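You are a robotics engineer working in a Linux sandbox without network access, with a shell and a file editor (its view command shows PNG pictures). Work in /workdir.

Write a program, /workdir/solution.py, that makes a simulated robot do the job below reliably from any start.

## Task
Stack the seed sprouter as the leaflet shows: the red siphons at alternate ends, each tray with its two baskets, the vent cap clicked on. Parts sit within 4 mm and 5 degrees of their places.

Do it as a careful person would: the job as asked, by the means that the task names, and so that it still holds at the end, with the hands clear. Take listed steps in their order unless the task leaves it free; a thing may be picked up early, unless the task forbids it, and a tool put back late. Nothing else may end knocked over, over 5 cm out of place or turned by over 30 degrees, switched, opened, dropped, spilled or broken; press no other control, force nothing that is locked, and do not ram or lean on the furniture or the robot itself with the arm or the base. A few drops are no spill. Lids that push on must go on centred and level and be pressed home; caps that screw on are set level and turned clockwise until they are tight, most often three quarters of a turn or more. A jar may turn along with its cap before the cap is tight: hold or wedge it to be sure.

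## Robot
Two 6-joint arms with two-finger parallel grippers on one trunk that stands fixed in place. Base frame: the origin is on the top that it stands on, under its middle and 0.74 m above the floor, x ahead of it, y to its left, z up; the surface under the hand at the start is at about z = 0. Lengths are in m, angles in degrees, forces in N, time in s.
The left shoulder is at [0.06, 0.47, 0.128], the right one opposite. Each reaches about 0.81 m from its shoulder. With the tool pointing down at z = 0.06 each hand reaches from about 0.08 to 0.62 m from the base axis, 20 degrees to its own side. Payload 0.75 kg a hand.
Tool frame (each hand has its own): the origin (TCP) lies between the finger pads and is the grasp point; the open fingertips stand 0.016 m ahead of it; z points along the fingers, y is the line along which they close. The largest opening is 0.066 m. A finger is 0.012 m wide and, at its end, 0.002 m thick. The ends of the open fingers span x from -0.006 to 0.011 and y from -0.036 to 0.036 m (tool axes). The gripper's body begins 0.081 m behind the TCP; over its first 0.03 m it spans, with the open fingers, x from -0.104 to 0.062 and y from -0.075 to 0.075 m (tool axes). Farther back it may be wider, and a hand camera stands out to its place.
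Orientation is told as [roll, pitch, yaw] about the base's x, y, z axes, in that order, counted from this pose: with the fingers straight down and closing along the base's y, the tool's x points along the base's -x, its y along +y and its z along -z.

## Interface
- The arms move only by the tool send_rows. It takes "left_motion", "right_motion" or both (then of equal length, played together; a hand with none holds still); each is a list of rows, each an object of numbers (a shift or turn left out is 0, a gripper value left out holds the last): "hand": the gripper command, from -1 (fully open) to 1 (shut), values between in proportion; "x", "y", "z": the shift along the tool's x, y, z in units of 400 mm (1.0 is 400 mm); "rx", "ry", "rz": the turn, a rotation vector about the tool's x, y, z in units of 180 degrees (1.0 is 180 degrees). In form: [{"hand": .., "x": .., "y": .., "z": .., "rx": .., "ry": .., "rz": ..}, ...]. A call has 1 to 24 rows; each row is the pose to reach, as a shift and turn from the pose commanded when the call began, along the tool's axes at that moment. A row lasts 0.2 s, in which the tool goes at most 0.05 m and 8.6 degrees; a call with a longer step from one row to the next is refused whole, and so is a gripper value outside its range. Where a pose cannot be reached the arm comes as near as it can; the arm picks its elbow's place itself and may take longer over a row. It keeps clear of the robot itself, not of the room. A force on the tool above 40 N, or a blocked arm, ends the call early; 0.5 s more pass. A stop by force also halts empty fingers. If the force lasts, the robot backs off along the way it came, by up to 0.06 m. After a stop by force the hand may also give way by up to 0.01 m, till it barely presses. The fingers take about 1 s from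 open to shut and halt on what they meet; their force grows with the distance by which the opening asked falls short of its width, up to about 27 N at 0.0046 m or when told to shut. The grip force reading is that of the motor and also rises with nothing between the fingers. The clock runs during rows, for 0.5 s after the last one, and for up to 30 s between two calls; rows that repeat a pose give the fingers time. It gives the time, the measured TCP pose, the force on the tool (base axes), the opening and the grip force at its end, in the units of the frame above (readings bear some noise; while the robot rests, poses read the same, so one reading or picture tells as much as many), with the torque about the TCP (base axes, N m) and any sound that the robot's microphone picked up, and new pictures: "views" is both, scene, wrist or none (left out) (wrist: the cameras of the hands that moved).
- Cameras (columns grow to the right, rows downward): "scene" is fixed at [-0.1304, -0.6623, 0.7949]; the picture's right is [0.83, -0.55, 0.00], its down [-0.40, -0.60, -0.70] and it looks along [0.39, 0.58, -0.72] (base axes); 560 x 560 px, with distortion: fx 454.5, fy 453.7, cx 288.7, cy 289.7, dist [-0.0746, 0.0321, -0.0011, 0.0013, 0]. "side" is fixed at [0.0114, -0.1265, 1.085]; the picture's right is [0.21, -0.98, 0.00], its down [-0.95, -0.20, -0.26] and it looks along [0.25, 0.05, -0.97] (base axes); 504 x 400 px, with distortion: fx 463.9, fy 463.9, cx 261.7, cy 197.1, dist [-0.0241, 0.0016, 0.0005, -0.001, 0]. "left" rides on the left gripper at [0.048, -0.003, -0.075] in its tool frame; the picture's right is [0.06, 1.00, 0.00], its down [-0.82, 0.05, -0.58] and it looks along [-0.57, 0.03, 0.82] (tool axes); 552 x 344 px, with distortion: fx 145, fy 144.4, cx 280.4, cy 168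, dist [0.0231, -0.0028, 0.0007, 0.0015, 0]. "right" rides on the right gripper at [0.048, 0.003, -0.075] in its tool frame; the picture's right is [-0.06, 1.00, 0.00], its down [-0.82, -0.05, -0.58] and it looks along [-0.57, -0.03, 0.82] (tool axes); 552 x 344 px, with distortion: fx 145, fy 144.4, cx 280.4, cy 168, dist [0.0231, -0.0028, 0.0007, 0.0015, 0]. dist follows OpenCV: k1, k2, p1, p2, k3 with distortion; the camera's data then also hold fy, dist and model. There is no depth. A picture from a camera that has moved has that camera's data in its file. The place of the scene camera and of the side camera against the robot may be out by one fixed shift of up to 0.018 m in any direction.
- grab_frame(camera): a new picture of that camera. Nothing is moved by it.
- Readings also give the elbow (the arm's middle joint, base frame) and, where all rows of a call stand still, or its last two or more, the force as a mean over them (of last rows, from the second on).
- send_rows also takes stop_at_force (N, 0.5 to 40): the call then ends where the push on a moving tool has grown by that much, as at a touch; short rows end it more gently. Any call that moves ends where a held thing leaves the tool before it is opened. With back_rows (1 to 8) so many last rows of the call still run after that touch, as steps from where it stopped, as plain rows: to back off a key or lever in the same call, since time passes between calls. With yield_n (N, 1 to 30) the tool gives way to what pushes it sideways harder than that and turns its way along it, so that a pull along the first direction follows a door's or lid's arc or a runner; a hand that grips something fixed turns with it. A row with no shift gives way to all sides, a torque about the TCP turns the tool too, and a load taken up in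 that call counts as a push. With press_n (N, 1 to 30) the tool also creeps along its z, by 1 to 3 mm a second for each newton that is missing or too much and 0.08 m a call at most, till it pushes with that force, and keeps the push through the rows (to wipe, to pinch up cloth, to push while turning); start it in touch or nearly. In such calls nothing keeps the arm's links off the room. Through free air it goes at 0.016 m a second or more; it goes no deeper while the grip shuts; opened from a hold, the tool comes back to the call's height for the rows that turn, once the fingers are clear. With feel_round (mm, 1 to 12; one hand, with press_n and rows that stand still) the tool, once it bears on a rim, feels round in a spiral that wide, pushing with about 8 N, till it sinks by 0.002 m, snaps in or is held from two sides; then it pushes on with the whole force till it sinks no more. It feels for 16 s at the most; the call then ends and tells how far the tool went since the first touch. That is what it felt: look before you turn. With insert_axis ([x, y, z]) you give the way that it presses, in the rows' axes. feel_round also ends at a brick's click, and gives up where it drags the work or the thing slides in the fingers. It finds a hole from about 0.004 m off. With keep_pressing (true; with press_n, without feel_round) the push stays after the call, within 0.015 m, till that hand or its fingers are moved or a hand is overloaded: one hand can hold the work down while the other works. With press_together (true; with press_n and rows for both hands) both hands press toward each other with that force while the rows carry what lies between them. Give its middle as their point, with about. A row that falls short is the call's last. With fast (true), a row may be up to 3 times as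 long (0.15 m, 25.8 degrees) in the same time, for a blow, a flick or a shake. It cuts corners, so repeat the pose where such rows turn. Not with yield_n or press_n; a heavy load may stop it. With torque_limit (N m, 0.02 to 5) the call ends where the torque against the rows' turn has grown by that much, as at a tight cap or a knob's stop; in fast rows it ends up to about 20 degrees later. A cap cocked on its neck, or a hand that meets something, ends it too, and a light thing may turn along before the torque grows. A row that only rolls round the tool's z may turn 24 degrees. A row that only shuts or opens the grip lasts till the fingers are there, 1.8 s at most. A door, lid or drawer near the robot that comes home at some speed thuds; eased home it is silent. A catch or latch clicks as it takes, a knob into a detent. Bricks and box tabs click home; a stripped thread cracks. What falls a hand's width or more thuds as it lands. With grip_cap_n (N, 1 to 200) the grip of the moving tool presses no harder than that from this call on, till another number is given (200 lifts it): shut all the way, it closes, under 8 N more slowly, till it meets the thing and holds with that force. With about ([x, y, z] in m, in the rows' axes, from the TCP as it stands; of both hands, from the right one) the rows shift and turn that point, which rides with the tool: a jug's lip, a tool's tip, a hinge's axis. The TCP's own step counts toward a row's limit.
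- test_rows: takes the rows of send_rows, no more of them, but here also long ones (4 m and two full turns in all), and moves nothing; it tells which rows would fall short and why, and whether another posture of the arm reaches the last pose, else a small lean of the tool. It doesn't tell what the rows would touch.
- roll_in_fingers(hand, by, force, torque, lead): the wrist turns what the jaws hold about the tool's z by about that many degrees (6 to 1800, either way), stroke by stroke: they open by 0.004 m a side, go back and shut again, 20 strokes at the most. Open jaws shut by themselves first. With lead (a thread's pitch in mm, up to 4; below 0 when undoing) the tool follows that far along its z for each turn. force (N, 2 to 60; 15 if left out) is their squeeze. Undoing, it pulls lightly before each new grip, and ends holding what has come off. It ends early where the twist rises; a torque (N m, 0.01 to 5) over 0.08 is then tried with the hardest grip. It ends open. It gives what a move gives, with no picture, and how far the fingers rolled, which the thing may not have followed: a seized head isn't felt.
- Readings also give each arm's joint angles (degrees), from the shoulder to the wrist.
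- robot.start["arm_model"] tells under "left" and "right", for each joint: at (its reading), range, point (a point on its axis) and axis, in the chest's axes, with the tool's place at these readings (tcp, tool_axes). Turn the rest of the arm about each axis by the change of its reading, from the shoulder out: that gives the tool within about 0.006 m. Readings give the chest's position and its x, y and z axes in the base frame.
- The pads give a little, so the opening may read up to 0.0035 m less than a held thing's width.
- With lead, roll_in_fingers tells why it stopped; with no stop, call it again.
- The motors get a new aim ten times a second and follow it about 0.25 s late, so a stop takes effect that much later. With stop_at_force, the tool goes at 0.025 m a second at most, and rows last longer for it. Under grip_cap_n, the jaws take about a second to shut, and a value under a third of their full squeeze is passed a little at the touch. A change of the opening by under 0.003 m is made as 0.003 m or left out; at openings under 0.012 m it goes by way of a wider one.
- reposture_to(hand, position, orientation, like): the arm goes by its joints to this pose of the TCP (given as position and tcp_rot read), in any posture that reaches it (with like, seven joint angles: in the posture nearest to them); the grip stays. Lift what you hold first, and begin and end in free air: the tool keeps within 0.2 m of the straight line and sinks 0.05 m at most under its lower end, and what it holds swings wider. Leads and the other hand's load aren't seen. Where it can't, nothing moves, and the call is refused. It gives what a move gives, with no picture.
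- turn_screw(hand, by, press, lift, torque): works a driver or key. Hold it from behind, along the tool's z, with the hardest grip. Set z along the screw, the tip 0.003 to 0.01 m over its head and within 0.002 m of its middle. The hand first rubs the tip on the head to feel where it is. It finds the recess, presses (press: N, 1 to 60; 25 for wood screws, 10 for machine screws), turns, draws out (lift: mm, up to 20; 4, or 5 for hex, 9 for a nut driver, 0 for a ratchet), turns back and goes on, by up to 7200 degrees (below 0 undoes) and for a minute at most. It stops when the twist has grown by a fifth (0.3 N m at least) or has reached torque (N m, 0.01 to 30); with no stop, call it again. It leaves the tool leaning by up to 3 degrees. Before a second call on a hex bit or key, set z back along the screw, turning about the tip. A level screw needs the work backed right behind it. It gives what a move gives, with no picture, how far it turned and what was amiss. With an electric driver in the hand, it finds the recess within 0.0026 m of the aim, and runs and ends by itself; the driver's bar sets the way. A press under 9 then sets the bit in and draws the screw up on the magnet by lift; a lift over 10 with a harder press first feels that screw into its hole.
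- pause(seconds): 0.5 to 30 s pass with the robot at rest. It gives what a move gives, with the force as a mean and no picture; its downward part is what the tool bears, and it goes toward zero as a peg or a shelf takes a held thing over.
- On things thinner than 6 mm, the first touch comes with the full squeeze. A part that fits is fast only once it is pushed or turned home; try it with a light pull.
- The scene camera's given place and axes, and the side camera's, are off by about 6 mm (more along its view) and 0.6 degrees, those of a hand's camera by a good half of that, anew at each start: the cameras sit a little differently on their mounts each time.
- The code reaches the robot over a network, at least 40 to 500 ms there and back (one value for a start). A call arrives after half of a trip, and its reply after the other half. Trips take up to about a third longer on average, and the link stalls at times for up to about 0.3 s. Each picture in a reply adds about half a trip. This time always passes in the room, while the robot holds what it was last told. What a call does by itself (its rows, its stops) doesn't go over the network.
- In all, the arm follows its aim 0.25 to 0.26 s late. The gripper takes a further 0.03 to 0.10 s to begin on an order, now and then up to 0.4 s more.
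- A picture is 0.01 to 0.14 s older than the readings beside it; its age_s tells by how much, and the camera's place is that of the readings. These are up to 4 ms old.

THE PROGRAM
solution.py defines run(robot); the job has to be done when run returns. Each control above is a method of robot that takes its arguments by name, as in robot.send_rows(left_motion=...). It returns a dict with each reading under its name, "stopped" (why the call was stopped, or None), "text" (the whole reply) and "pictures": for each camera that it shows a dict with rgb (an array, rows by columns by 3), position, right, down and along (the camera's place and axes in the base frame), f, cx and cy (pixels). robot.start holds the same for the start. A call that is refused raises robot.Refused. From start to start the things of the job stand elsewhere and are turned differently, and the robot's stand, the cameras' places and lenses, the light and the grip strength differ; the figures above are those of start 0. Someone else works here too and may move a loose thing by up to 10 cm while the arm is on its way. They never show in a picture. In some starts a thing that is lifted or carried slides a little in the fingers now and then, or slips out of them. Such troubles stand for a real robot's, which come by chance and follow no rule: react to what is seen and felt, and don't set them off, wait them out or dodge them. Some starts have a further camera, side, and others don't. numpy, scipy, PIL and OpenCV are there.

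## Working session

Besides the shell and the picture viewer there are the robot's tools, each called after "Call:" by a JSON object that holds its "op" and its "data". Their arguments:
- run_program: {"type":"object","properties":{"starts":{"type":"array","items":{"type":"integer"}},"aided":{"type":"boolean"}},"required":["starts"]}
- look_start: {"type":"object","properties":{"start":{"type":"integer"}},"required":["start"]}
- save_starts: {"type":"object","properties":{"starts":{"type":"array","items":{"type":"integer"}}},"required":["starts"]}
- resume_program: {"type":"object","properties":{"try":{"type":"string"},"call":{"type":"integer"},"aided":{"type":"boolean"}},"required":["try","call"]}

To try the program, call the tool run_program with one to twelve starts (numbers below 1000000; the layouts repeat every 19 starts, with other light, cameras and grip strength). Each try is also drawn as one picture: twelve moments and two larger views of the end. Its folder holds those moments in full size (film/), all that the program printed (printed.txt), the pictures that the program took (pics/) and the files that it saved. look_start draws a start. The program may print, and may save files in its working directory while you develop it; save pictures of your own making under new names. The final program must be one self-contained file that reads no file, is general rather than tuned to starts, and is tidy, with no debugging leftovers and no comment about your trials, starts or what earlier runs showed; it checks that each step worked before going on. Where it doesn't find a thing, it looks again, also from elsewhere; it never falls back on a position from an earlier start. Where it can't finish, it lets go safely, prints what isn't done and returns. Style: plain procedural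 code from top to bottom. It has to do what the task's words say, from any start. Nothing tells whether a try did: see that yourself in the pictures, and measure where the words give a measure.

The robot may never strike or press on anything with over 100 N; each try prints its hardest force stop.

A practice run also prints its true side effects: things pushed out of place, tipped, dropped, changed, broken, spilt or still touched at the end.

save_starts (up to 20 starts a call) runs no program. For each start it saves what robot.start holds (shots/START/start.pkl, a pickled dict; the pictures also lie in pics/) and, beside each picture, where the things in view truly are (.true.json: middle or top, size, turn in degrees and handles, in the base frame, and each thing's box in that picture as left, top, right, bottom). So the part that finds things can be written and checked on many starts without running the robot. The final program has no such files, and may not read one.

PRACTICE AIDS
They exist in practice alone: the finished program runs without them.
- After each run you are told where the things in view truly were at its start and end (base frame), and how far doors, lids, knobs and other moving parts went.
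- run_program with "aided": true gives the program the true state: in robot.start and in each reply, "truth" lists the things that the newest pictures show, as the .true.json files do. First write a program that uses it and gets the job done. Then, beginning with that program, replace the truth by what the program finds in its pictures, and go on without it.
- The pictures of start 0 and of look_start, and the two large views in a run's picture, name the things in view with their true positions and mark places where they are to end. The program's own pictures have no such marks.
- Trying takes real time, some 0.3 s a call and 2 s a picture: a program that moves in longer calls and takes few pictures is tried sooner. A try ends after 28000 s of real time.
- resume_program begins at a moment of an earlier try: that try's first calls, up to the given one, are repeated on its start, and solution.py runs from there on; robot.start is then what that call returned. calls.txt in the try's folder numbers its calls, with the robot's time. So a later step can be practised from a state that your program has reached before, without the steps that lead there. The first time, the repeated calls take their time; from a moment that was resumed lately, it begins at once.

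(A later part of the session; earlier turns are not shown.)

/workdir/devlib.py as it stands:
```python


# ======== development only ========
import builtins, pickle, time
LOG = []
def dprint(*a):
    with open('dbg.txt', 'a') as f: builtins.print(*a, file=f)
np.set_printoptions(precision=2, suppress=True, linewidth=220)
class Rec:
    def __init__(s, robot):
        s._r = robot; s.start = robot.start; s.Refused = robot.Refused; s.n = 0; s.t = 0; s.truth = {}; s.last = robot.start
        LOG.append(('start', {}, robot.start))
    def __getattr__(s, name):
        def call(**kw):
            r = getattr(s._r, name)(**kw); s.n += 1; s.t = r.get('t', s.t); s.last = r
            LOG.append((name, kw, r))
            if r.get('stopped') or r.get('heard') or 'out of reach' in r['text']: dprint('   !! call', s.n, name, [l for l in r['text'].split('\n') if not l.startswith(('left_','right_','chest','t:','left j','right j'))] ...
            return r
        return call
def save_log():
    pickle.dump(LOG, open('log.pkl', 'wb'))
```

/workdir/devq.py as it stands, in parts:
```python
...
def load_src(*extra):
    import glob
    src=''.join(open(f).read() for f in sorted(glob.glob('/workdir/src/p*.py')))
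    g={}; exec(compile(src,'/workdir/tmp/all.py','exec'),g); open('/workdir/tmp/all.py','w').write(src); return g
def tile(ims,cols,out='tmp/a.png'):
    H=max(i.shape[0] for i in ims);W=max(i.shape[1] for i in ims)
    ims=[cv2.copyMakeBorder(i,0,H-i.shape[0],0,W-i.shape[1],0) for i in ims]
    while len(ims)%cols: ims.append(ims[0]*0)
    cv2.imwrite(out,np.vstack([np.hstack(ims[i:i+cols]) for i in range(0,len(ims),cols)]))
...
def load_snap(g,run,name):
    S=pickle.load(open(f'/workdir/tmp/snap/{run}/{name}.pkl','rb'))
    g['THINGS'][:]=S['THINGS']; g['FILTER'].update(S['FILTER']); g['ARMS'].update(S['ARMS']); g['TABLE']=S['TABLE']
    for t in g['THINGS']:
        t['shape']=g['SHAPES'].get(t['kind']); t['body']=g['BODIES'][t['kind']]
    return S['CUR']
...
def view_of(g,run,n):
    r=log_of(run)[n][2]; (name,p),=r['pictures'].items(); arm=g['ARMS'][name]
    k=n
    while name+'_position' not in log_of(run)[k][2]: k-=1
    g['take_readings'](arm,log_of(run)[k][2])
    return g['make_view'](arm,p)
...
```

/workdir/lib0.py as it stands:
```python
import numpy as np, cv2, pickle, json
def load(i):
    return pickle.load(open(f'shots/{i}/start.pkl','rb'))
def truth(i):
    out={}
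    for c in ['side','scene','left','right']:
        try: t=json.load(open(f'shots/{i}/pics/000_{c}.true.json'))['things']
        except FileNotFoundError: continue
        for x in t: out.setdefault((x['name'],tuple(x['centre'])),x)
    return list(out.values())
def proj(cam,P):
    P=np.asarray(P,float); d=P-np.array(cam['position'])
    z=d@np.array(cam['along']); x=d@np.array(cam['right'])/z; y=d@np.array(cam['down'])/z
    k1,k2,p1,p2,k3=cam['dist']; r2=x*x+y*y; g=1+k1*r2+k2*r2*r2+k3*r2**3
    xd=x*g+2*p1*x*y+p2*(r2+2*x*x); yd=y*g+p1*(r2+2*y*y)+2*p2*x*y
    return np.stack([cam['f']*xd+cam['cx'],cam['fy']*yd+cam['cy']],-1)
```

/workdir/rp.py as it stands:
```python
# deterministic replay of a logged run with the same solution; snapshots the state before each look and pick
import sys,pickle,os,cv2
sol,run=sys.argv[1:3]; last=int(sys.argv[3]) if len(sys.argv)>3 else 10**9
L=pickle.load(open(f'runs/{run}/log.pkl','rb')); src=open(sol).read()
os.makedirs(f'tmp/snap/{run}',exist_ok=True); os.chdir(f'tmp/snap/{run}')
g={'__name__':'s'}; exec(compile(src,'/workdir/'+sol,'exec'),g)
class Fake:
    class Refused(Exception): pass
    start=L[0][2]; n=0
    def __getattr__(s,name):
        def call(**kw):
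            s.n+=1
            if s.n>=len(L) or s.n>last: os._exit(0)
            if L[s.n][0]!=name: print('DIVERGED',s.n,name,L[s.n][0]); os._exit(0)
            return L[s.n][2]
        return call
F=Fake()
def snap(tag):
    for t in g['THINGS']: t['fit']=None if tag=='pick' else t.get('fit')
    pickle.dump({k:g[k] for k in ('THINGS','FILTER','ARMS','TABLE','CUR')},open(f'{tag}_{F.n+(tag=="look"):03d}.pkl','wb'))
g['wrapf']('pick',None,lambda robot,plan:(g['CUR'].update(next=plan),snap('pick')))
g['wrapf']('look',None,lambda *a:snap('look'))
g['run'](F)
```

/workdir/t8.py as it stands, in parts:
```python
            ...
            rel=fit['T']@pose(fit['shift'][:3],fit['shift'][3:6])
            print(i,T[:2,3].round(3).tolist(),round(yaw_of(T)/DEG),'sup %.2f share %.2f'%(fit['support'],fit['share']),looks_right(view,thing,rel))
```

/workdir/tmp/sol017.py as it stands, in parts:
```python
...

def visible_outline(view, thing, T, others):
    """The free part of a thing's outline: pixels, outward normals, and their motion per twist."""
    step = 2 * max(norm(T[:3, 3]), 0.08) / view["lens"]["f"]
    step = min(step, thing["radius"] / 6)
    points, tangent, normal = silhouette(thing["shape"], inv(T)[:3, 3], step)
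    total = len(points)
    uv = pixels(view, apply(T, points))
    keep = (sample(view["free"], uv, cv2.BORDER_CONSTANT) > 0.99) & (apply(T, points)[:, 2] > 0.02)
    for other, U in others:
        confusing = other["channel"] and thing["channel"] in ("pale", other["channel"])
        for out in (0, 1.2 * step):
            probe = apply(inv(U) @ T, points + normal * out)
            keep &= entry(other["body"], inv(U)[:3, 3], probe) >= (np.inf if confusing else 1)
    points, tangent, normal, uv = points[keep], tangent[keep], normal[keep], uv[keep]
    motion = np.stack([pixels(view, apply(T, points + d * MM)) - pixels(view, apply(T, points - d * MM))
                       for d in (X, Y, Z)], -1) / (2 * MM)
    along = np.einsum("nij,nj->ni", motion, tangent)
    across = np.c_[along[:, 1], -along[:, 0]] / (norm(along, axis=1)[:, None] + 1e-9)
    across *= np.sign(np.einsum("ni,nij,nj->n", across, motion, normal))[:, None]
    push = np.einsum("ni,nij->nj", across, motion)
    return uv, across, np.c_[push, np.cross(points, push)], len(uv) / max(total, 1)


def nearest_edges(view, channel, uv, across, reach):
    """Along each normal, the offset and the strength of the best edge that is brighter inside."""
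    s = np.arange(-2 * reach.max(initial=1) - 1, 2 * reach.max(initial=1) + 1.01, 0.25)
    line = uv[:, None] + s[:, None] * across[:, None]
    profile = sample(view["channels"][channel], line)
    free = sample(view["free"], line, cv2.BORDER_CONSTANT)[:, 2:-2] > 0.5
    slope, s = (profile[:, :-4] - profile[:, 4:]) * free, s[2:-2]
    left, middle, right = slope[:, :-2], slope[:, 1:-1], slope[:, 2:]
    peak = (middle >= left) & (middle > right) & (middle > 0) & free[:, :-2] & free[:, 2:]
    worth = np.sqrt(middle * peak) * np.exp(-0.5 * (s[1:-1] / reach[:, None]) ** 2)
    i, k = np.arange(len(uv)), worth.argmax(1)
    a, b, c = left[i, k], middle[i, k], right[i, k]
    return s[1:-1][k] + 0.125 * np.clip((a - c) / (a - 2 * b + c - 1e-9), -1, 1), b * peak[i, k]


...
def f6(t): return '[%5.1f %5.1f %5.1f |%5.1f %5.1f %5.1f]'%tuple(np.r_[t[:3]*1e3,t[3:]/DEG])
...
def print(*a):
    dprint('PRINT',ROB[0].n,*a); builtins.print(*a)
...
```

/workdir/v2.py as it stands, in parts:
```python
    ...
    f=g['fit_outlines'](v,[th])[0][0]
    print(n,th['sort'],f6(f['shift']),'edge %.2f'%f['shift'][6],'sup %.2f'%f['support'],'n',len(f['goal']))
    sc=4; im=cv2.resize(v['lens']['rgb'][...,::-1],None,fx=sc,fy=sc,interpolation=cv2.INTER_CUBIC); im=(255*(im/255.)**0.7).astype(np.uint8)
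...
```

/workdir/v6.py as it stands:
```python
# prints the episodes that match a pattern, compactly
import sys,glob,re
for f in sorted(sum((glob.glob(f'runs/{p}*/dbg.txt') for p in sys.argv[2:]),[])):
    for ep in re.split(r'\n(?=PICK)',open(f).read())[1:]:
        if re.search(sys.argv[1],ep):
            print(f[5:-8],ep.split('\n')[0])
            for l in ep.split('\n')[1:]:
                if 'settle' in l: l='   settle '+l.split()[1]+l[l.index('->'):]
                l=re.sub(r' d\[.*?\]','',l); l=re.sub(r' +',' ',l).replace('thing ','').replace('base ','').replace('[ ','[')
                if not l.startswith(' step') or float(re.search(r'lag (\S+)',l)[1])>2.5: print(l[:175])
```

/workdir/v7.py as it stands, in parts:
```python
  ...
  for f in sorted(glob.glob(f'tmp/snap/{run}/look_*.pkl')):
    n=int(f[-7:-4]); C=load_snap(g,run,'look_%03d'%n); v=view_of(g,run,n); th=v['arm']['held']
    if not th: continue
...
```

```bash
cd /workdir && for d in runs/017_*; do echo "$d picks $(grep -c ^PICK $d/dbg.txt) lowers $(grep -c LOWER $d/dbg.txt) slid $(grep -c SLID $d/dbg.txt) notplaced $(grep -c 'DONE.*False' $d/dbg.txt) $(grep END $d/dbg.txt)"; done;  python v6.py 'was stopped|stack is not|vent cap is not' 017 | cut -c1-200; grep "!!" runs/017_start12/dbg.txt
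```

```text
runs/017_start11 picks 16 lowers 16 slid 8 notplaced 0 END t 883.0 calls 476 cpu 155.787507904
runs/017_start12 picks 16 lowers 14 slid 3 notplaced 0 END t 897.7 calls 470 cpu 202.353401027
runs/017_start13 picks 16 lowers 15 slid 3 notplaced 0 END t 870.4 calls 469 cpu 175.2086311
runs/017_start14 picks 15 lowers 17 slid 3 notplaced 0 END t 955.6 calls 529 cpu 176.451668256
runs/017_start15 picks 14 lowers 17 slid 6 notplaced 0 END t 777.2 calls 455 cpu 158.611571997
runs/017_start16 picks 15 lowers 15 slid 5 notplaced 1 END t 989.5 calls 486 cpu 168.053132027
runs/017_start18 picks 14 lowers 17 slid 3 notplaced 0 END t 846.5 calls 485 cpu 168.792244214
runs/017_start19 picks 14 lowers 17 slid 2 notplaced 0 END t 746.3 calls 454 cpu 155.762424525
runs/017_start20 picks 15 lowers 17 slid 8 notplaced 1 END t 1016.8 calls 513 cpu 459.249754559
runs/017_start24 picks 17 lowers 16 slid 0 notplaced 2 END t 1088.8 calls 541 cpu 200.253191489
017_start12 PICK lid [0.314, -0.282, 0.0] right 120 -16 cost 1.1 call 385 t 746.1
 look 388 0.94/0.79 - TRUE [0.313, -0.282] yaw -73.0 tilt 0 z [0.0, 0.027]
 look 390 0.91/0.77 - TRUE [0.313, -0.282] yaw -73.0 tilt 0 z [0.0, 0.027]
 settle 2-> [-0.7 0.0 -0.9 | 0.1 -0.0 -0.0]
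 grip 20.8
 look 395 0.94/0.70 - TRUE [0.313, -0.282] yaw -73.0 tilt 0 z [0.0, 0.027]
 !! call 396 send_rows ['stopped in row 6 (right hand): the held left the tool; the commanded pose is now the measured one']
PRINT 396 the right arm was stopped on its way; trying again
 look 401 0.94/0.70 - TRUE [0.317, -0.285] yaw -79.0 tilt 0 z [0.0, 0.027]
 FOUND lid [[0.32, -0.291, 0.0]]
017_start12 PICK vent cap [0.142, -0.093, -0.0] right 0 16 cost 1.2 call 429 t 819.2
 look 434 0.97/1.00 - TRUE [0.141, -0.093] yaw -67.0 tilt 0 z [0.0, 0.021]
 look 436 0.13/1.00 - TRUE [0.199, -0.159] yaw -73.0 tilt 0 z [0.0, 0.021]
PRINT 436 the vent cap is not where it was; trying again
 look 440 0.13/1.00 - TRUE [0.199, -0.159] yaw -73.0 tilt 0 z [0.0, 0.021]
 FOUND vent cap [[0.202, -0.158, 0.0]]
017_start24 PICK siphon [0.125, -0.04, -0.0] right 0 0 cost 1.7 call 389 t 780.2
 look 394 0.94/1.00 - TRUE [0.124, -0.044] yaw 143.0 tilt 0 z [0.0, 0.029]
 look 396 1.00/1.00 - TRUE [0.124, -0.044] yaw 143.0 tilt 0 z [0.0, 0.029]
 settle 1-> [-0.1 0.2 -1.9 | 0.3 -0.2 -0.0]
 grip 17.9
 look 400 0.93/0.42 - TRUE [0.124, -0.044] yaw 142.0 tilt 0 z [0.0, 0.029]
 look 402 0.93/0.41 - TRUE [0.124, -0.045] yaw 142.0 tilt 0 z [0.059, 0.088]
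 PLACE on tray call 402
 look 405 0.93/0.46 0.38/0.37 rel[-0.6 -0.6 59.3 | 0.3 0.0 0.0] TRUE [0.332, -0.093] yaw -80.0 tilt 1 z [0.196, 0.225]
 look 406 0.93/0.46 0.32/0.37 rel[-0.6 -0.6 59.3 | 0.5 -0.0 0.1] TRUE [0.332, -0.093] yaw -80.0 tilt 1 z [0.196, 0.225]
PRINT 406 the stack is not where it was; trying again
 PLACE on table call 407
 look 409 1.00/0.47 - rel[-0.1 -2.0 59.1 | 0.1 -0.1 0.2] TRUE [0.401, -0.273] yaw -20.0 tilt 0 z [0.059, 0.088]
 LOWER nudge [0. 0. 0.]
 look 411 0.89/0.47 - rel[0.0 1.1 6.8 | -0.1 -0.3 0.1] TRUE [0.401, -0.276] yaw -20.0 tilt 0 z [0.007, 0.036]
 settle 3-> [-0.1 -0.0 -0.4 | -0.1 0.3 -0.1]
 dip 415 rel[-0.8 0.0 0.4 | -0.0 0.5 0.2] lag 4.4 F [-5.6, -4.5, 7.2]
 look 416 0.89/0.47 - rel[-0.9 0.2 0.4 | 0.0 0.6 0.2] TRUE [0.402, -0.275] yaw -20.0 tilt 0 z [0.0, 0.029]
 DONE siphon False
017_start24 PICK siphon [0.401, -0.27, 0.0] right 0 0 cost 1.5 call 418 t 845.7
 look 422 1.00/1.00 - TRUE [0.402, -0.275] yaw -20.0 tilt 0 z [0.0, 0.029]
 look 424 1.00/1.00 - TRUE [0.402, -0.275] yaw -20.0 tilt 0 z [0.0, 0.029]
 settle 1-> [-0.6 0.2 -0.5 | -0.4 0.5 -0.0]
 settle 1-> [-0.4 0.1 0.1 | -0.2 0.1 -0.3]
 grip 17.9
 look 429 0.93/0.43 - TRUE [0.401, -0.276] yaw -19.0 tilt 0 z [0.0, 0.029]
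 look 431 0.93/0.42 - TRUE [0.4, -0.277] yaw -19.0 tilt 0 z [0.061, 0.09]
 PLACE on tray call 431
 look 434 0.91/0.41 0.38/0.34 rel[-0.4 -0.2 55.1 | -0.6 0.1 -0.7] TRUE [0.33, -0.092] yaw 99.0 tilt 1 z [0.193, 0.222]
 look 435 0.91/0.41 0.34/0.35 rel[-0.6 -0.6 55.1 | -0.7 0.0 -1.1] TRUE [0.33, -0.092] yaw 99.0 tilt 1 z [0.193, 0.222]
PRINT 435 the stack is not where it was; trying again
 PLACE on table call 436
 look 438 1.00/0.41 - rel[-0.5 0.5 60.5 | -0.2 -0.2 0.1] TRUE [0.401, -0.275] yaw 160.0 tilt 1 z [0.06, 0.089]
 LOWER nudge [0. 0. 0.]
 look 440 0.92/0.41 - rel[0.7 -0.3 6.5 | -0.1 -0.2 -0.0] TRUE [0.402, -0.275] yaw 159.0 tilt 1 z [0.007, 0.036]
 settle 8-> [-0.7 0.7 -0.3 | 0.1 -0.2 0.0]
 dip 449 rel[1.7 -0.7 -0.3 | 0.0 -0.1 -0.1] lag 3.7 F [-4.0, -2.4, 7.4]
 look 450 0.92/0.41 - rel[1.8 -0.7 -0.3 | -0.1 -0.1 -0.1] TRUE [0.403, -0.275] yaw 159.0 tilt 1 z [0.0, 0.029]
 DONE siphon False
   !! call 396 send_rows ['stopped in row 6 (right hand): the held thing left the tool; the commanded pose is now the measured one']
   !! call 463 send_rows ['heard: snap']
```

```bash
cd /workdir && export OMP_NUM_THREADS=1 && python rp.py tmp/sol017.py 017_start24 470 >/dev/null; cat > v9.py <<'E'
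# outline points of the base, green where they lie on an edge
from devq import *
g=load_src(); globals().update({k:g[k] for k in ('MM','DEG','inv','norm')})
ims=[]; run=sys.argv[1]
for n in map(int,sys.argv[2].split(',')):
    C=load_snap(g,run,'look_%03d'%n); v=view_of(g,run,n); g['track'](v)
    sc=3; im=cv2.resize(v['lens']['rgb'][...,::-1],None,fx=sc,fy=sc,interpolation=cv2.INTER_CUBIC)
    for th in g['stacked']()+[C['thing']]:
        f=th.get('fit')
        if not f: continue
        T=f['T']@g['pose'](f['shift'][:3],f['shift'][3:6]); uv,ac,_,_=g['visible_outline'](v,th,T,f['others'])
        off,st=g['nearest_edges'](v,th['channel'],uv,ac,np.ones(len(uv)))
        print(n,th['sort'],'%.3f'%th['T'][2,3],'sup %.2f share %.2f'%(f['support'],f['share']),f6(f['shift']),'edge %.2f'%f['shift'][6])
        for u,o,s in zip(uv,off,st): cv2.circle(im,tuple(np.round((u+0.5)*sc-0.5).astype(int).tolist()),1,(0,255,0) if s>2 and abs(o-f['shift'][6])<0.9 else (0,0,255),-1)
    im=im[:780,250:1400].copy(); cv2.putText(im,str(n),(4,14),0,0.5,(0,255,0)); ims.append(im)
tile(ims,1)
E
python v9.py 017_start24 405,434
```

```text
405 purple basket 0.137 sup 1.00 share 0.34 [  0.0   1.1  -0.1 | -0.0  -0.4  -0.3] edge 0.08
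405 dish -0.000 sup 1.00 share 0.21 [  0.2   0.5   0.2 |  0.0   0.4  -0.2] edge 0.13
405 tray 0.128 sup 0.38 share 0.37 [ -0.7   0.7  -0.5 |  0.2  -0.1  -0.1] edge 0.08
405 tray 0.087 sup 1.00 share 0.11 [  0.2  -0.1  -0.1 | -0.9  -0.4   0.1] edge -0.13
405 siphon 0.103 sup 0.92 share 0.46 [ -0.1  -0.1  -0.1 |  0.3  -0.4  -0.0] edge -0.31
434 purple basket 0.137 sup 0.95 share 0.27 [ -0.5  -0.8   0.3 |  0.2  -0.0   0.6] edge 0.16
434 dish -0.000 sup 1.00 share 0.23 [  0.3  -0.3   1.1 |  0.0   0.7   0.6] edge 0.01
434 tray 0.128 sup 0.38 share 0.34 [ -1.1  -0.2  -0.1 | -0.0  -0.2   0.7] edge 0.01
434 tray 0.087 sup 1.00 share 0.10 [  0.3   0.6   0.3 | -0.7  -0.0   0.7] edge -0.01
434 siphon 0.101 sup 0.91 share 0.42 [  0.0   0.1  -0.1 | -0.2   0.0  -0.0] edge -0.25
```

View /workdir/tmp/a.png

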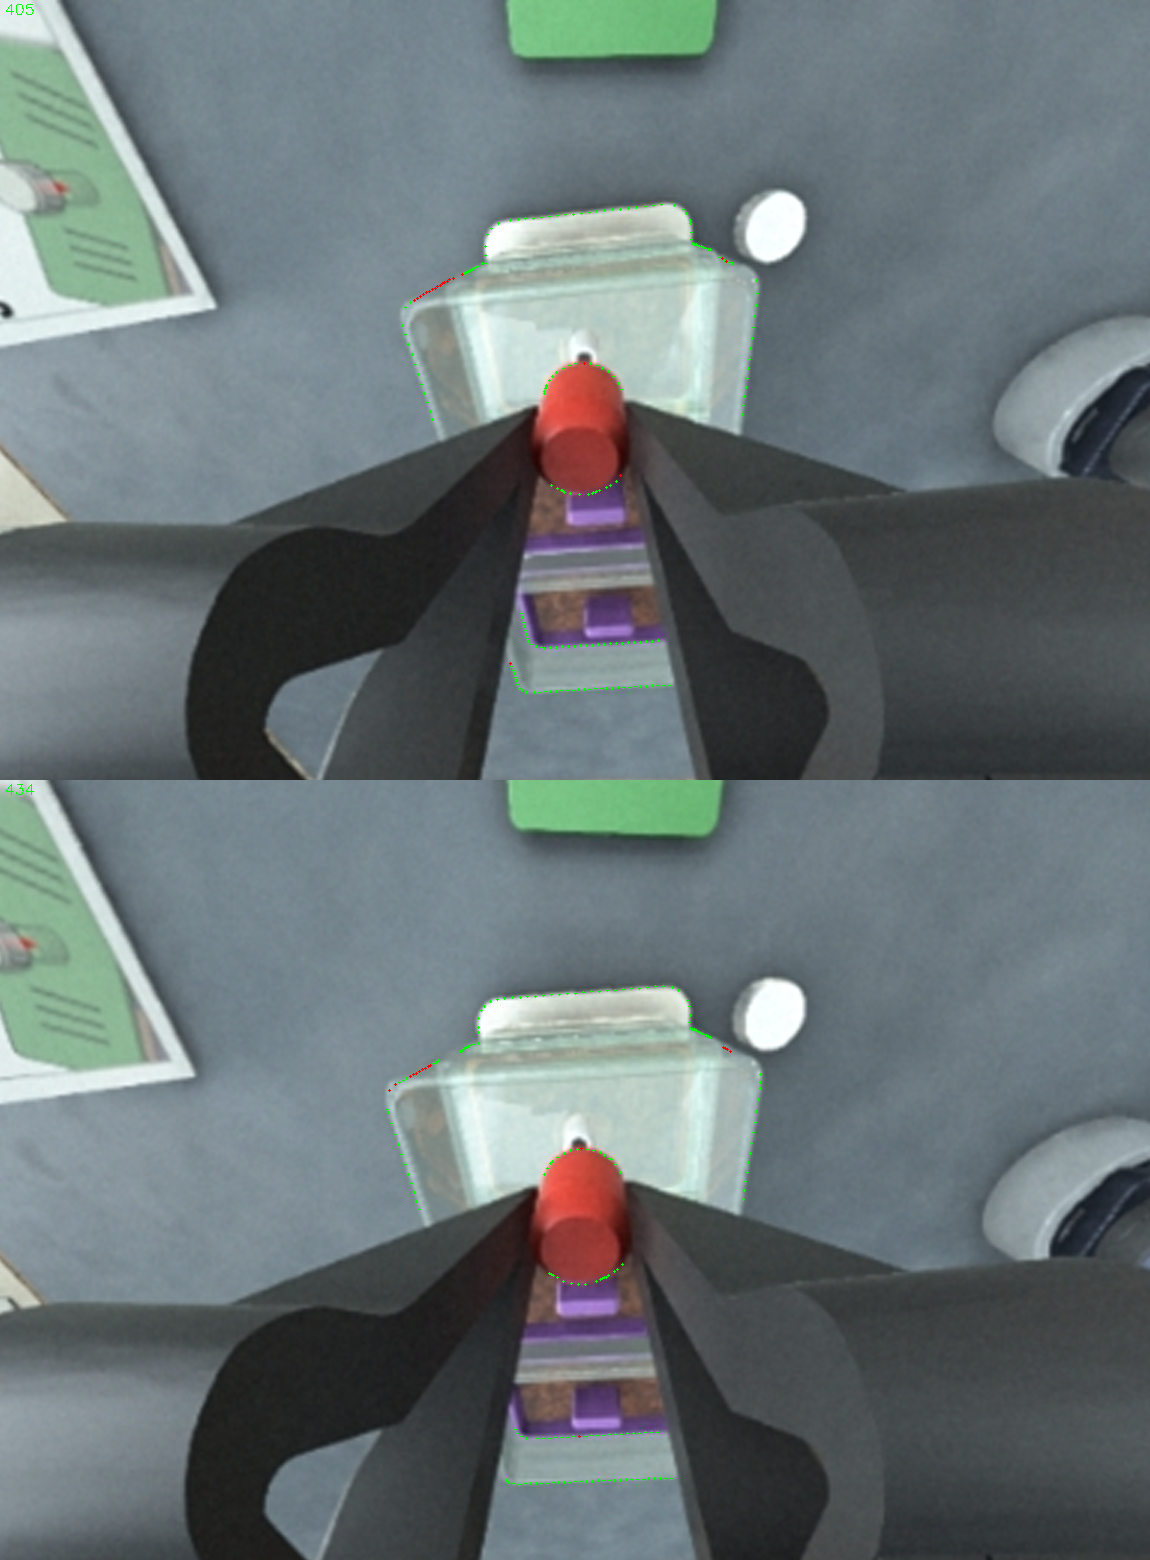

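```bash
cd /workdir && export OMP_NUM_THREADS=1 && python - <<'E'
from devq import *
g=load_src(); run='017_start24'
for n in (405,434):
    C=load_snap(g,run,'look_%03d'%n); v=view_of(g,run,n); g['track'](v); f=C['place']['base']['fit']
    bad=~g['on_edge'](f); print(n,'mat',v['mat'],'n',len(bad),'bad',bad.sum()); print(' res',(f['motion']@f['shift']-f['goal'])[bad]); print(' str',f['strength'][bad]); print(' good str',np.percentile(f['strength'][~bad],[5,25,50,75]))
    im=v['lens']['rgb'][70:130,205:275,::-1].astype(float); im=np.clip((im-np.percentile(im,2))*4,0,255).astype(np.uint8)
    cv2.imwrite('tmp/a.png',cv2.resize(im,None,fx=10,fy=10,interpolation=cv2.INTER_CUBIC))
E
```

```text
405 mat 133.71516 n 82 bad 15
 res [1.23 1.57 1.4  1.11 2.51 2.6  2.61 2.88 2.89 2.91 2.53 1.85 1.24 1.38 1.48]
 str [ 8.28  8.63 10.64  8.42  6.53  0.    0.    0.    0.    0.   12.47 11.59 10.91 10.24  6.09]
 good str [ 6.45  9.81 11.84 15.56]
434 mat 118.82145 n 77 bad 15
 res [-1.25 -1.61 -1.23 -1.43  2.12  2.39  2.14 -1.93  2.3   2.39  1.93  1.19  1.11 -1.32 -1.23]
 str [20.49 19.52 18.04 17.57  6.09  0.    0.    0.23 13.45  0.   14.77 13.87  5.94 10.4  21.68]
 good str [ 6.96 10.41 12.66 15.66]
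```

View /workdir/tmp/a.png

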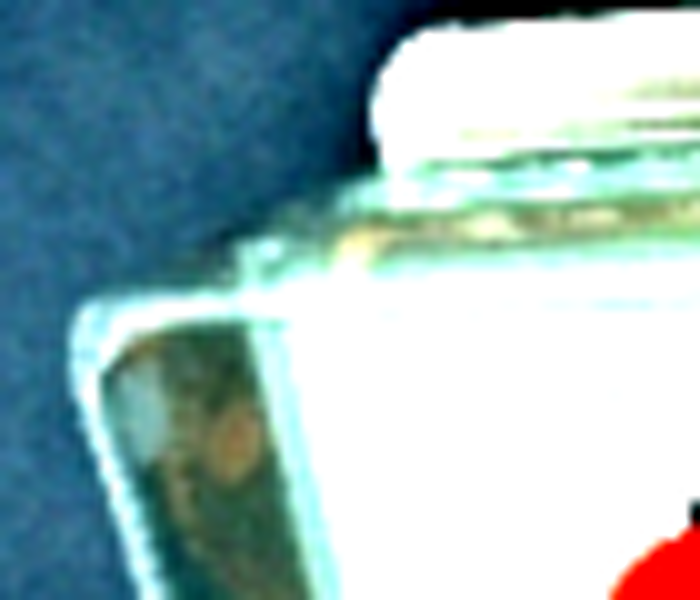

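```bash
cd /workdir && export OMP_NUM_THREADS=1 && python - <<'E'
from devq import *
import glob
R={}
for f in sorted(glob.glob('runs/01[67]*/rec.pkl')):
    low=[]
    for r in pickle.load(open(f,'rb')):
        if r['held'] and r['bsup'] is not None and r['rel'] is not None and r['rel'][2]>0.012:
            R.setdefault(r['sort'].split()[-1],[]).append(r['bsup'])
            if r['bsup']<0.6: low.append('%d:%s%.2f'%(r['n'],r['sort'].split()[-1][:3],r['bsup']))
    print(f[5:-8],' '.join(low))
for k,v in R.items(): print(k,len(v),np.percentile(v,[2,10,25,50]),(np.array(v)<0.6).mean())
E
```

```text
016_start10 281:sip0.58 283:sip0.51 332:bas0.53
016_start2 274:sip0.56
016_start3 263:sip0.36
016_start4 314:sip0.52 316:sip0.54
016_start6 340:sip0.50 342:sip0.36
016_start7 486:sip0.34
016_start8 347:sip0.36
016_start9 267:bas0.49 300:sip0.43 302:sip0.29 474:sip0.47 476:sip0.36 481:sip0.42 483:sip0.49 485:sip0.44 488:sip0.45 490:sip0.39 492:sip0.43
017_start11 404:sip0.53
017_start12 259:sip0.56 261:sip0.43
017_start13 274:sip0.46 276:sip0.39
017_start14 248:bas0.54
017_start15 261:sip0.45 263:sip0.55
017_start16 288:sip0.46
017_start18 281:sip0.58 283:sip0.36 402:sip0.56
017_start19 
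017_start20 320:sip0.01 322:sip0.22
017_start24 292:sip0.50 294:sip0.42 405:sip0.38 406:sip0.32 434:sip0.38 435:sip0.34 465:sip0.36 466:sip0.43 468:sip0.40
tray 60 [0.88 0.92 0.99 1.  ] 0.0
basket 304 [0.74 0.89 0.95 1.  ] 0.009868421052631578
siphon 145 [0.31 0.39 0.55 0.89] 0.2896551724137931
lid 15 [0.89 0.9  0.96 1.  ] 0.0
cap 48 [0.87 0.91 0.94 0.97] 0.0
```

```bash
cd /workdir; ls; wc -l src/*.py; cat build.sh; cat src/p1*.py src/p2*.py
```

```text
a5.py
ba.py
ba2.py
ba3.py
base0.py
build.sh
dev1.py
devlib.py
devq.py
dump.py
ed.py
ex1.py
ex2.py
ex3.py
ex4.py
ex5.py
ex6.py
ex7.py
ex8.py
g1.py
g2.py
g3.py
g4.py
g5.py
g6.py
k1.py
kin0.py
lib0.py
m1.py
m2.py
mont.py
pics
plot0.py
rp.py
runs
shots
solution.py
src
start0
t1.py
t10.py
t2.py
t3.py
t4.py
t5.py
t6.py
t7.py
t8.py
t9.py
t9b.py
tmp
u1.py
u2.py
u3.py
u4.py
u5.py
u6.py
u7.py
u8.py
v1.py
v2.py
v3.py
v4.py
v5.py
v6.py
v7.py
v8.py
v9.py
vis0.py
z1.py
  263 src/p1_geometry.py
  163 src/p2_arm.py
  242 src/p3_vision.py
  214 src/p4_find.py
  232 src/p5_motion.py
  173 src/p6_plan.py
  110 src/p7_look.py
  290 src/p8_task.py
 1687 total
#!/bin/bash
cd /workdir; cat src/p*.py devlib.py "$@" > solution.py; python -m pyflakes solution.py 2>/dev/null; python -c "import ast;ast.parse(open('solution.py').read())"
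"""Stack the seed sprouter: three trays with baskets and siphons, the lid and the vent cap.

The hand cameras find the parts by their outlines. One Kalman filter holds the
places of the parts and the errors of both arms, and every picture refines it.
Lengths are in metres and angles in radians; a pose is a 4 x 4 matrix.
"""
import cv2
import numpy as np
from numpy.linalg import inv, norm
from scipy.linalg import block_diag
from scipy.optimize import linear_sum_assignment
from scipy.spatial import ConvexHull
from scipy.spatial.transform import Rotation

MM = 1e-3
DEG = np.pi / 180
X, Y, Z = np.eye(3)


class Trouble(Exception):
    """A step did not work."""


# ---------------------------------------------------------------- poses and shapes

def pose(shift=(0, 0, 0), turn=(0, 0, 0)):
    T = np.eye(4)
    T[:3, :3] = cv2.Rodrigues(np.array(turn, float))[0]
    T[:3, 3] = shift
    return T


def upright(x, y, z=0.0, yaw=0.0):
    return pose((x, y, z), Z * yaw)


def raised(T, height):
    return pose(Z * height) @ T


def twist(T):
    """The shift and the rotation vector of a pose."""
    return np.r_[T[:3, 3], Rotation.from_matrix(T[:3, :3]).as_rotvec()]


def adjoint(T):
    """Carries a small twist from the frame T into the frame that T is given in."""
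    R = T[:3, :3]
    return np.block([[R, np.cross(T[:3, 3], R.T).T], [np.zeros((3, 3)), R]])


def apply(T, points):
    return points @ T[:3, :3].T + T[:3, 3]


def yaw_of(T):
    return np.arctan2(T[1, 0], T[0, 0])


def tilt_of(T):
    return np.arccos(min(T[2, 2], 1.0))


def wrap(angle):
    return (angle + np.pi) % (2 * np.pi) - np.pi


def spread(across, up, tilt, yaw):
    """The covariance of a pose, from deviations in mm and degrees."""
    return np.diag([across * MM, across * MM, up * MM, tilt * DEG, tilt * DEG, yaw * DEG]) ** 2


def ring(length, width, radius, z):
    """A level rectangle with round corners, from measures in mm."""
    points = []
    for k, (sx, sy) in enumerate(((1, 1), (-1, 1), (-1, -1), (1, -1))):
        for a in np.linspace(k, k + 1, 5) * np.pi / 2:
            points.append((sx * (length / 2 - radius) + radius * np.cos(a),
                           sy * (width / 2 - radius) + radius * np.sin(a), z))
    return np.array(points) * MM


def disc(diameter, z):
    a = np.arange(24) * np.pi / 12
    return np.c_[diameter / 2 * np.cos(a), diameter / 2 * np.sin(a), np.full(24, z)] * MM


def solid(*rings):
    """The convex hull of the rings: corners, face planes, and edges with their two faces."""
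    corners = np.vstack(rings)
    hull = ConvexHull(corners)
    planes = hull.equations
    edges = [(face[k - 2], face[k - 1], i, beside[k])
             for i, (face, beside) in enumerate(zip(hull.simplices, hull.neighbors))
             for k in range(3)
             if beside[k] > i and planes[i, :3] @ planes[beside[k], :3] < 1 - 1e-7]
    return dict(corners=corners, planes=planes, edges=np.array(edges),
                faces=np.unique(planes.round(6), axis=0), middle=corners.mean(0))


def outline(shape, eye, step):
    """Points along the outline of a solid seen from eye, with their tangents and normals."""
    front = shape["planes"][:, :3] @ eye + shape["planes"][:, 3] > 0
    edges = shape["edges"][front[shape["edges"][:, 2]] != front[shape["edges"][:, 3]]]
    first = shape["corners"][edges[:, 0]]
    along = shape["corners"][edges[:, 1]] - first
    length = norm(along, axis=1)
    end = np.cumsum(length)
    s = np.arange(step / 2, length.sum(), step)
    k = np.searchsorted(end, s)
    tangent = along[k] / length[k, None]
    points = first[k] + tangent * (length[k] - end[k] + s)[:, None]
    normal = np.cross(tangent, points - eye)
    normal *= np.sign(((points - shape["middle"]) * normal).sum(1))[:, None]
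    return points, tangent, normal / (norm(normal, axis=1)[:, None] + 1e-12)


def silhouette(pieces, eye, step):
    """The outline of a thing that is made of several solids."""
    parts = []
    for piece in pieces:
        points, tangent, normal = outline(piece, eye, step)
        clear = np.ones(len(points), bool)
        for other in pieces:
            if other is not piece:
                clear &= np.isinf(entry(other, eye, points + normal * step / 2))
        parts.append(np.c_[points, tangent, normal][clear])
    return np.hsplit(np.vstack(parts), 3)


def entry(shape, eye, points):
    """Where the rays from eye to the points enter a solid: 1 is at the point, inf is a miss."""
    faces = shape["faces"]
    slope = (points - eye) @ faces[:, :3].T
    t = -(faces[:, :3] @ eye + faces[:, 3]) / np.where(slope == 0, 1e-12, slope)
    enter = np.where(slope < 0, t, -np.inf).max(1)
    leave = np.where(slope >= 0, t, np.inf).min(1)
    return np.where((enter < leave) & (leave > 0), enter, np.inf)


def distance(shape, points):
    """How far points lie outside a solid, at the least."""
    return (points @ shape["faces"][:, :3].T + shape["faces"][:, 3]).max(-1)


# ---------------------------------------------------------------- the parts

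# A part's frame stands at the middle of its foot. A tray's stub is at its +x end.
SHAPES = {
    "dish": [solid(ring(175.8, 91.6, 5.7, 51.3), ring(175.8, 92, 5.7, 6)),
             solid(ring(199.5, 116, 14, 9.2), ring(197, 115.5, 14, 1.8))],
    "tray": [solid(ring(175.4, 91.6, 5.7, 45.5), ring(175.4, 91.6, 5.7, 6), ring(168, 84.5, 3, 0))],
    "lid": [solid(ring(178, 92.1, 6.7, 7), ring(178, 92.1, 6.7, 3.5), ring(168, 84, 3, 0))],
    "basket": [solid(ring(55.6, 83, 7, 14.5), ring(49.2, 76.2, 3.7, 0.5)),
               solid(ring(6.5, 21, 1, 2), ring(6.5, 21, 1, 30))],
    "siphon": [solid(disc(19, 0), disc(19, 24.5), disc(13.5, 29))],
    "cap": [solid(disc(32.2, 0), disc(31.1, 20))],
}
BODIES = {
    "dish": solid(ring(176, 92, 5.5, 52), ring(200, 116, 12, 9), ring(200, 116, 12, 0)),
    "tray": SHAPES["tray"][0],
    "lid": solid(ring(176, 92, 6.5, 7), ring(176, 92, 6.5, 0), disc(22, 27)),
    "basket": solid(ring(55, 83, 6, 14.5), ring(55, 83, 6, 0), ring(6, 25, 1, 30)),
    "siphon": SHAPES["siphon"][0],
    "cap": SHAPES["cap"][0],
    "leaflet": solid(ring(420, 193, 1, 0), ring(420, 4, 1, 265) + Y * 45 * MM),
    "foot": solid(disc(115, 0), disc(110, 110)),
    "pole": solid(disc(50, 100), disc(50, 700) - X * 0.2),
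    "turret": solid(disc(200, 0), disc(200, 25), disc(130, 170)),
}
# For the search: length, width and height of a part's upper and lower edge, in mm.
OUTLINES = {
    "dish": ((175.5, 91.5, 51.5), (199, 116, 5)),
    "tray": ((175.5, 91.5, 45.5), (175.5, 91.5, 4)),
    "lid": ((176, 92, 7), (176, 92, 5)),
    "basket": ((55, 83, 14.5), (55, 83, 5)),
    "siphon": ((19, 19, 25), (19, 19, 0)),
    "cap": ((32, 32, 20.5), (32, 32, 0)),
}
ROUND = ("siphon", "cap")
# Each sort of part: its kind, how many there are, the channel in which it stands out
# from the mat, and its tint (red against green, yellow against blue).
SORTS = {
    "lid": ("lid", 1, "green", (-0.41, 0.26)),
    "orange basket": ("basket", 2, "orange", (0.53, 0.6)),
    "green basket": ("basket", 2, "green", (-0.31, 0.23)),
    "purple basket": ("basket", 2, "purple", (0.33, -0.25)),
    "siphon": ("siphon", 3, "red", (1.2, 0.68)),
    "dish": ("dish", 1, "pale", (0.1, 0.13)),
    "tray": ("tray", 3, "pale", (0.0, 0.03)),
    "vent cap": ("cap", 1, "white", (0.05, 0.02)),
}
CHANNELS = {
    "pale": (1 / 3, 1 / 3, 1 / 3),
    "white": (0.5, -0.5, 1),
    "green": (-0.5, 1, -0.5),
    "orange": (1, 0, -1),
    "purple": (0.5, -1, 0.5),
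    "red": (1, -1, 0),
}
COLOURLESS = ("pale", "white")

STUB = np.array([63.5, 0, 27]) * MM

# One finger as convex pieces, in mm: tool x, distance outward from the pad, tool z.
FINGER = [
    [(x, t, z) for xs, ts, z in (((-1.5, 8), (0, 2), 16), ((-16, 18), (6, 25), -36),
                                 ((-20, 18), (7, 25), -59)) for x in xs for t in ts],
    [(x, t, z) for x, z in ((18, -38), (21.5, -43), (24, -49), (23.5, -55), (18, -60))
     for t in (6, 26)],
    [(x, t, z) for x in (-20, 18) for t, z in ((7, -59), (26, -59), (7, -81), (42, -81))],
]


def finger_pieces(width):
    return [(np.array(piece) * MM + Y * width / 2) * (1, side, 1)
            for side in (-1, 1) for piece in FINGER]


# ---------------------------------------------------------------- the filter

# A node is a dict whose pose "T" is estimated; "at" gives its rows in the covariance.
FILTER = dict(nodes=[], cov=np.zeros((0, 0)))
THINGS = []


def add_node(node, T, cov):
    n = len(FILTER["cov"])
    FILTER["cov"] = np.pad(FILTER["cov"], (0, 6))
    FILTER["nodes"].append(node)
    node["at"] = slice(n, n + 6)
    reset_node(node, T, cov)
    return node


def reset_node(node, T, cov):
    node["T"] = T
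    FILTER["cov"][node["at"]] = 0
    FILTER["cov"][:, node["at"]] = 0
    loosen_node(node, cov)


def loosen_node(node, cov):
    FILTER["cov"][node["at"], node["at"]] += cov


def update_filter(jacobian, prior, shift, posterior):
    """Takes in that the twist jacobian @ state, of covariance prior, was found to be shift."""
    gain = np.linalg.solve(prior, jacobian @ FILTER["cov"]).T
    change = gain @ shift
    cov = FILTER["cov"] - gain @ (prior - posterior) @ gain.T
    FILTER["cov"] = (cov + cov.T) / 2
    for node in FILTER["nodes"]:
        node["T"] = node["T"] @ pose(*change[node["at"]].reshape(2, 3))


def narrow_filter(jacobian, cov, shift=0.0):
    """Takes in that the twist jacobian @ state is shift, to within cov."""
    prior = jacobian @ FILTER["cov"] @ jacobian.T
    posterior = inv(inv(prior) + inv(cov))
    update_filter(jacobian, prior, (posterior @ inv(cov) * shift).sum(1), posterior)


# ---------------------------------------------------------------- the arms

# Joints: waist, shoulder, elbow, forearm roll, wrist pitch, wrist roll; all 0 points straight up.
AXES = (Z, Y, Y, Z, Y, Z)
DOWN = np.diag([-1.0, 1.0, -1.0])
OPEN = 0.066
ARMS = {}


def make_arm(start, name):
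    model = start["arm_model"][name]
    points = np.array(model["point"] + [model["tcp"]]) + start["chest position"]
    upper, fore, hand = (norm(points[b] - points[a]) for a, b in ((1, 3), (3, 5), (5, 7)))
    arm = dict(name=name, side=np.sign(points[1, 1]), shoulder=points[1], held=None,
               offsets=(0, 0, upper, fore, 0, 0), lengths=(upper, fore, hand),
               trim=np.zeros((2, 6)), synced=False, resting=False, snapped=False, plan=None)
    take_readings(arm, start)
    arm["mount"] = inv(arm["read"]) @ camera_pose(start["pictures"][name])
    errors = [spread(4, 4, 1.0, 0.1)]
    for axis, offset in zip(AXES, (1.5, 2, 2, 2.5, 2.5, 3)):
        errors.append(np.diag(np.r_[np.full(3, 0.6 * MM), (0.2 + axis * offset) * DEG]) ** 2)
    errors += [spread(3, 3, 0.4, 0.4), spread(0, 0, 0, 0)]
    arm["errors"] = [add_node({}, np.eye(4), cov) for cov in errors]
    # The joints' errors largely cancel at the fingertips.
    frames = chain(arm, arm["q"])
    jacobian = np.zeros((3, len(FILTER["cov"])))
    for node, frame in zip(arm["errors"], frames[:7]):
        jacobian[:, node["at"]] = adjoint(inv(frames[7]) @ frame)[:3]
    narrow_filter(jacobian, np.eye(3) * (5 * MM) ** 2)
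    return arm


def chain(arm, q, true=True):
    """The frames of the base, the six links and the tool: as they truly lie, or as read."""
    errors = [node["T"] for node in arm["errors"]] if true else [np.eye(4)] * 7
    frames = [pose(arm["shoulder"]) @ errors[0]]
    for axis, offset, angle, error in zip(AXES, arm["offsets"], q, errors[1:]):
        frames.append(frames[-1] @ pose(Z * offset, axis * angle) @ error)
    return frames + [frames[-1] @ pose(Z * arm["lengths"][2])]


def tool_pose(arm):
    return chain(arm, arm["q"])[-1]


def model_joints(arm, T):
    """The joints of the error-free arm for a tool pose; stretched if it is out of reach."""
    upper, fore, hand = arm["lengths"]
    wrist = T[:3, 3] - hand * T[:3, 2] - arm["shoulder"]
    bend = np.arccos(np.clip((wrist @ wrist - upper ** 2 - fore ** 2) / (2 * upper * fore), -1, 1))
    waist = np.arctan2(wrist[1], wrist[0])
    lean = np.arctan2(norm(wrist[:2]), wrist[2])
    lean -= np.arctan2(fore * np.sin(bend), upper + fore * np.cos(bend))
    R = (pose(turn=Z * waist) @ pose(turn=Y * (lean + bend)))[:3, :3].T @ T[:3, :3]
    return np.array([waist, lean, bend, np.arctan2(R[1, 2], R[0, 2]),
                     np.arccos(np.clip(R[2, 2], -1, 1)), np.arctan2(R[2, 1], -R[2, 0])])


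def true_joints(arm, T, rounds):
    """The readings at which the tool truly stands at T."""
    aim = T
    q = model_joints(arm, aim)
    for _ in range(rounds):
        aim = chain(arm, q, true=False)[-1] @ inv(chain(arm, q)[-1]) @ T
        q = model_joints(arm, aim)
    return q


def joints_for(arm, T, rounds=3):
    q = true_joints(arm, T, rounds)
    return q if room_in_joints(q) > 0 else None


def reach(arm, T):
    q = joints_for(arm, T)
    if q is None:
        raise Trouble(f"the {arm['name']} arm does not reach")
    return q


def room_in_joints(q):
    low = np.array([-140, -50, 14, -120, 15, -171]) * DEG
    high = np.array([140, 78, 155, 120, 122, 171]) * DEG
    return min((q - low).min(), (high - q).min())


def take_readings(arm, reply):
    name = arm["name"]
    arm["read"] = pose(reply[name + "_position"])
    turn = Rotation.from_euler("xyz", reply[name + "_tcp_rot"], degrees=True)
    arm["read"][:3, :3] = turn.as_matrix() @ DOWN
    arm["q"] = model_joints(arm, arm["read"])
    arm["width"], arm["push"] = reply[name + "_width"], reply[name + "_force"][2]
    arm["snapped"] |= "snap" in str(reply.get("heard"))


def lead(arm, q, way):
    """How far each joint's command has to lie from it to move it up (way 1), down (-1) or not (0)."""
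    out = arm["lengths"][0] * np.sin(q[1]) + arm["lengths"][1] * np.sin(q[1] + q[2])
    up = np.array([0.1, 0.3 - 1.2 * out, 0, 0.15, 0.15, 0.12]) * DEG + arm["trim"][0]
    down = np.array([-0.1, -0.15 - 5 * out, -0.8, -0.15, -0.3, -0.2]) * DEG + arm["trim"][1]
    return (up + down) / 2 + way * (up - down) / 2


def reposture(robot, arm, q):
    """Goes to the joints q by a command that does not depend on the one before."""
    order = q + lead(arm, q, np.sign(q - arm["q"]))
    T = chain(arm, order, true=False)[-1]
    angles = Rotation.from_matrix(T[:3, :3] @ DOWN).as_euler("xyz", degrees=True)
    reply = robot.reposture_to(hand=arm["name"], position=T[:3, 3].tolist(),
                               orientation=angles.tolist())
    take_readings(arm, reply)
    arm.update(order=order, synced=not reply["stopped"])


def send(robot, arm, orders):
    """Commands the joints orders, one a row."""
    for first in range(0, len(orders), 24):
        part = orders[first:first + 24]
        base = inv(chain(arm, arm["order"], true=False)[-1])
        steps = [twist(base @ chain(arm, q, true=False)[-1]) / np.repeat([0.4, np.pi], 3)
                 for q in part]
        rows = [dict(zip(("x", "y", "z", "rx", "ry", "rz"), step.tolist())) for step in steps]
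        reply = robot.send_rows(**{arm["name"] + "_motion": rows})
        take_readings(arm, reply)
        arm["order"] = part[-1]
        if reply["stopped"] or "out of reach" in reply["text"]:
            arm.update(order=arm["q"], synced=False)
            raise Trouble(f"the {arm['name']} arm was stopped on its way")


def follow(robot, arm, path, step=40 * MM, learn=True):
    """Moves through the joint readings in path, at most step a row.

    A joint that is to stand still is commanded to the middle of its friction, where it sticks best.
    """
    orders, before = [arm["order"]], arm["q"]
    for q in path:
        way = np.sign(q - before) * (abs(q - before) > 1e-5)
        begin, end = before + lead(arm, before, way), q + lead(arm, q, way)
        count = rows_needed(arm, before, q, step)
        for order in np.linspace(begin, end, count + 1)[1:]:
            parts = rows_needed(arm, orders[-1], order, 48 * MM, 8.4 * DEG)
            orders += list(np.linspace(orders[-1], order, parts + 1)[1:])
        before = q
    send(robot, arm, orders[1:] + orders[-1:])
    if learn:
        missing = np.clip(path[-1] - arm["q"], -0.6 * DEG, 0.6 * DEG)
        arm["trim"] += 0.3 * missing * [way > 0, way < 0]


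def rows_needed(arm, a, b, step, turn=7 * DEG):
    tools = [chain(arm, a + (b - a) * s, true=False)[-1] for s in np.linspace(0, 1, 5)]
    moves = [twist(inv(p) @ q) for p, q in zip(tools, tools[1:])]
    return 1 + int(4 * max(max(norm(m[:3]) / step, norm(m[3:]) / turn) for m in moves))


def set_grip(robot, arm, width):
    """Opens the fingers to width; 0 shuts them on what lies between."""
    row = dict(hand=float(np.clip(1 - 2 * width / OPEN, -1, 1)))
    take_readings(arm, robot.send_rows(**{arm["name"] + "_motion": [row]}))
```

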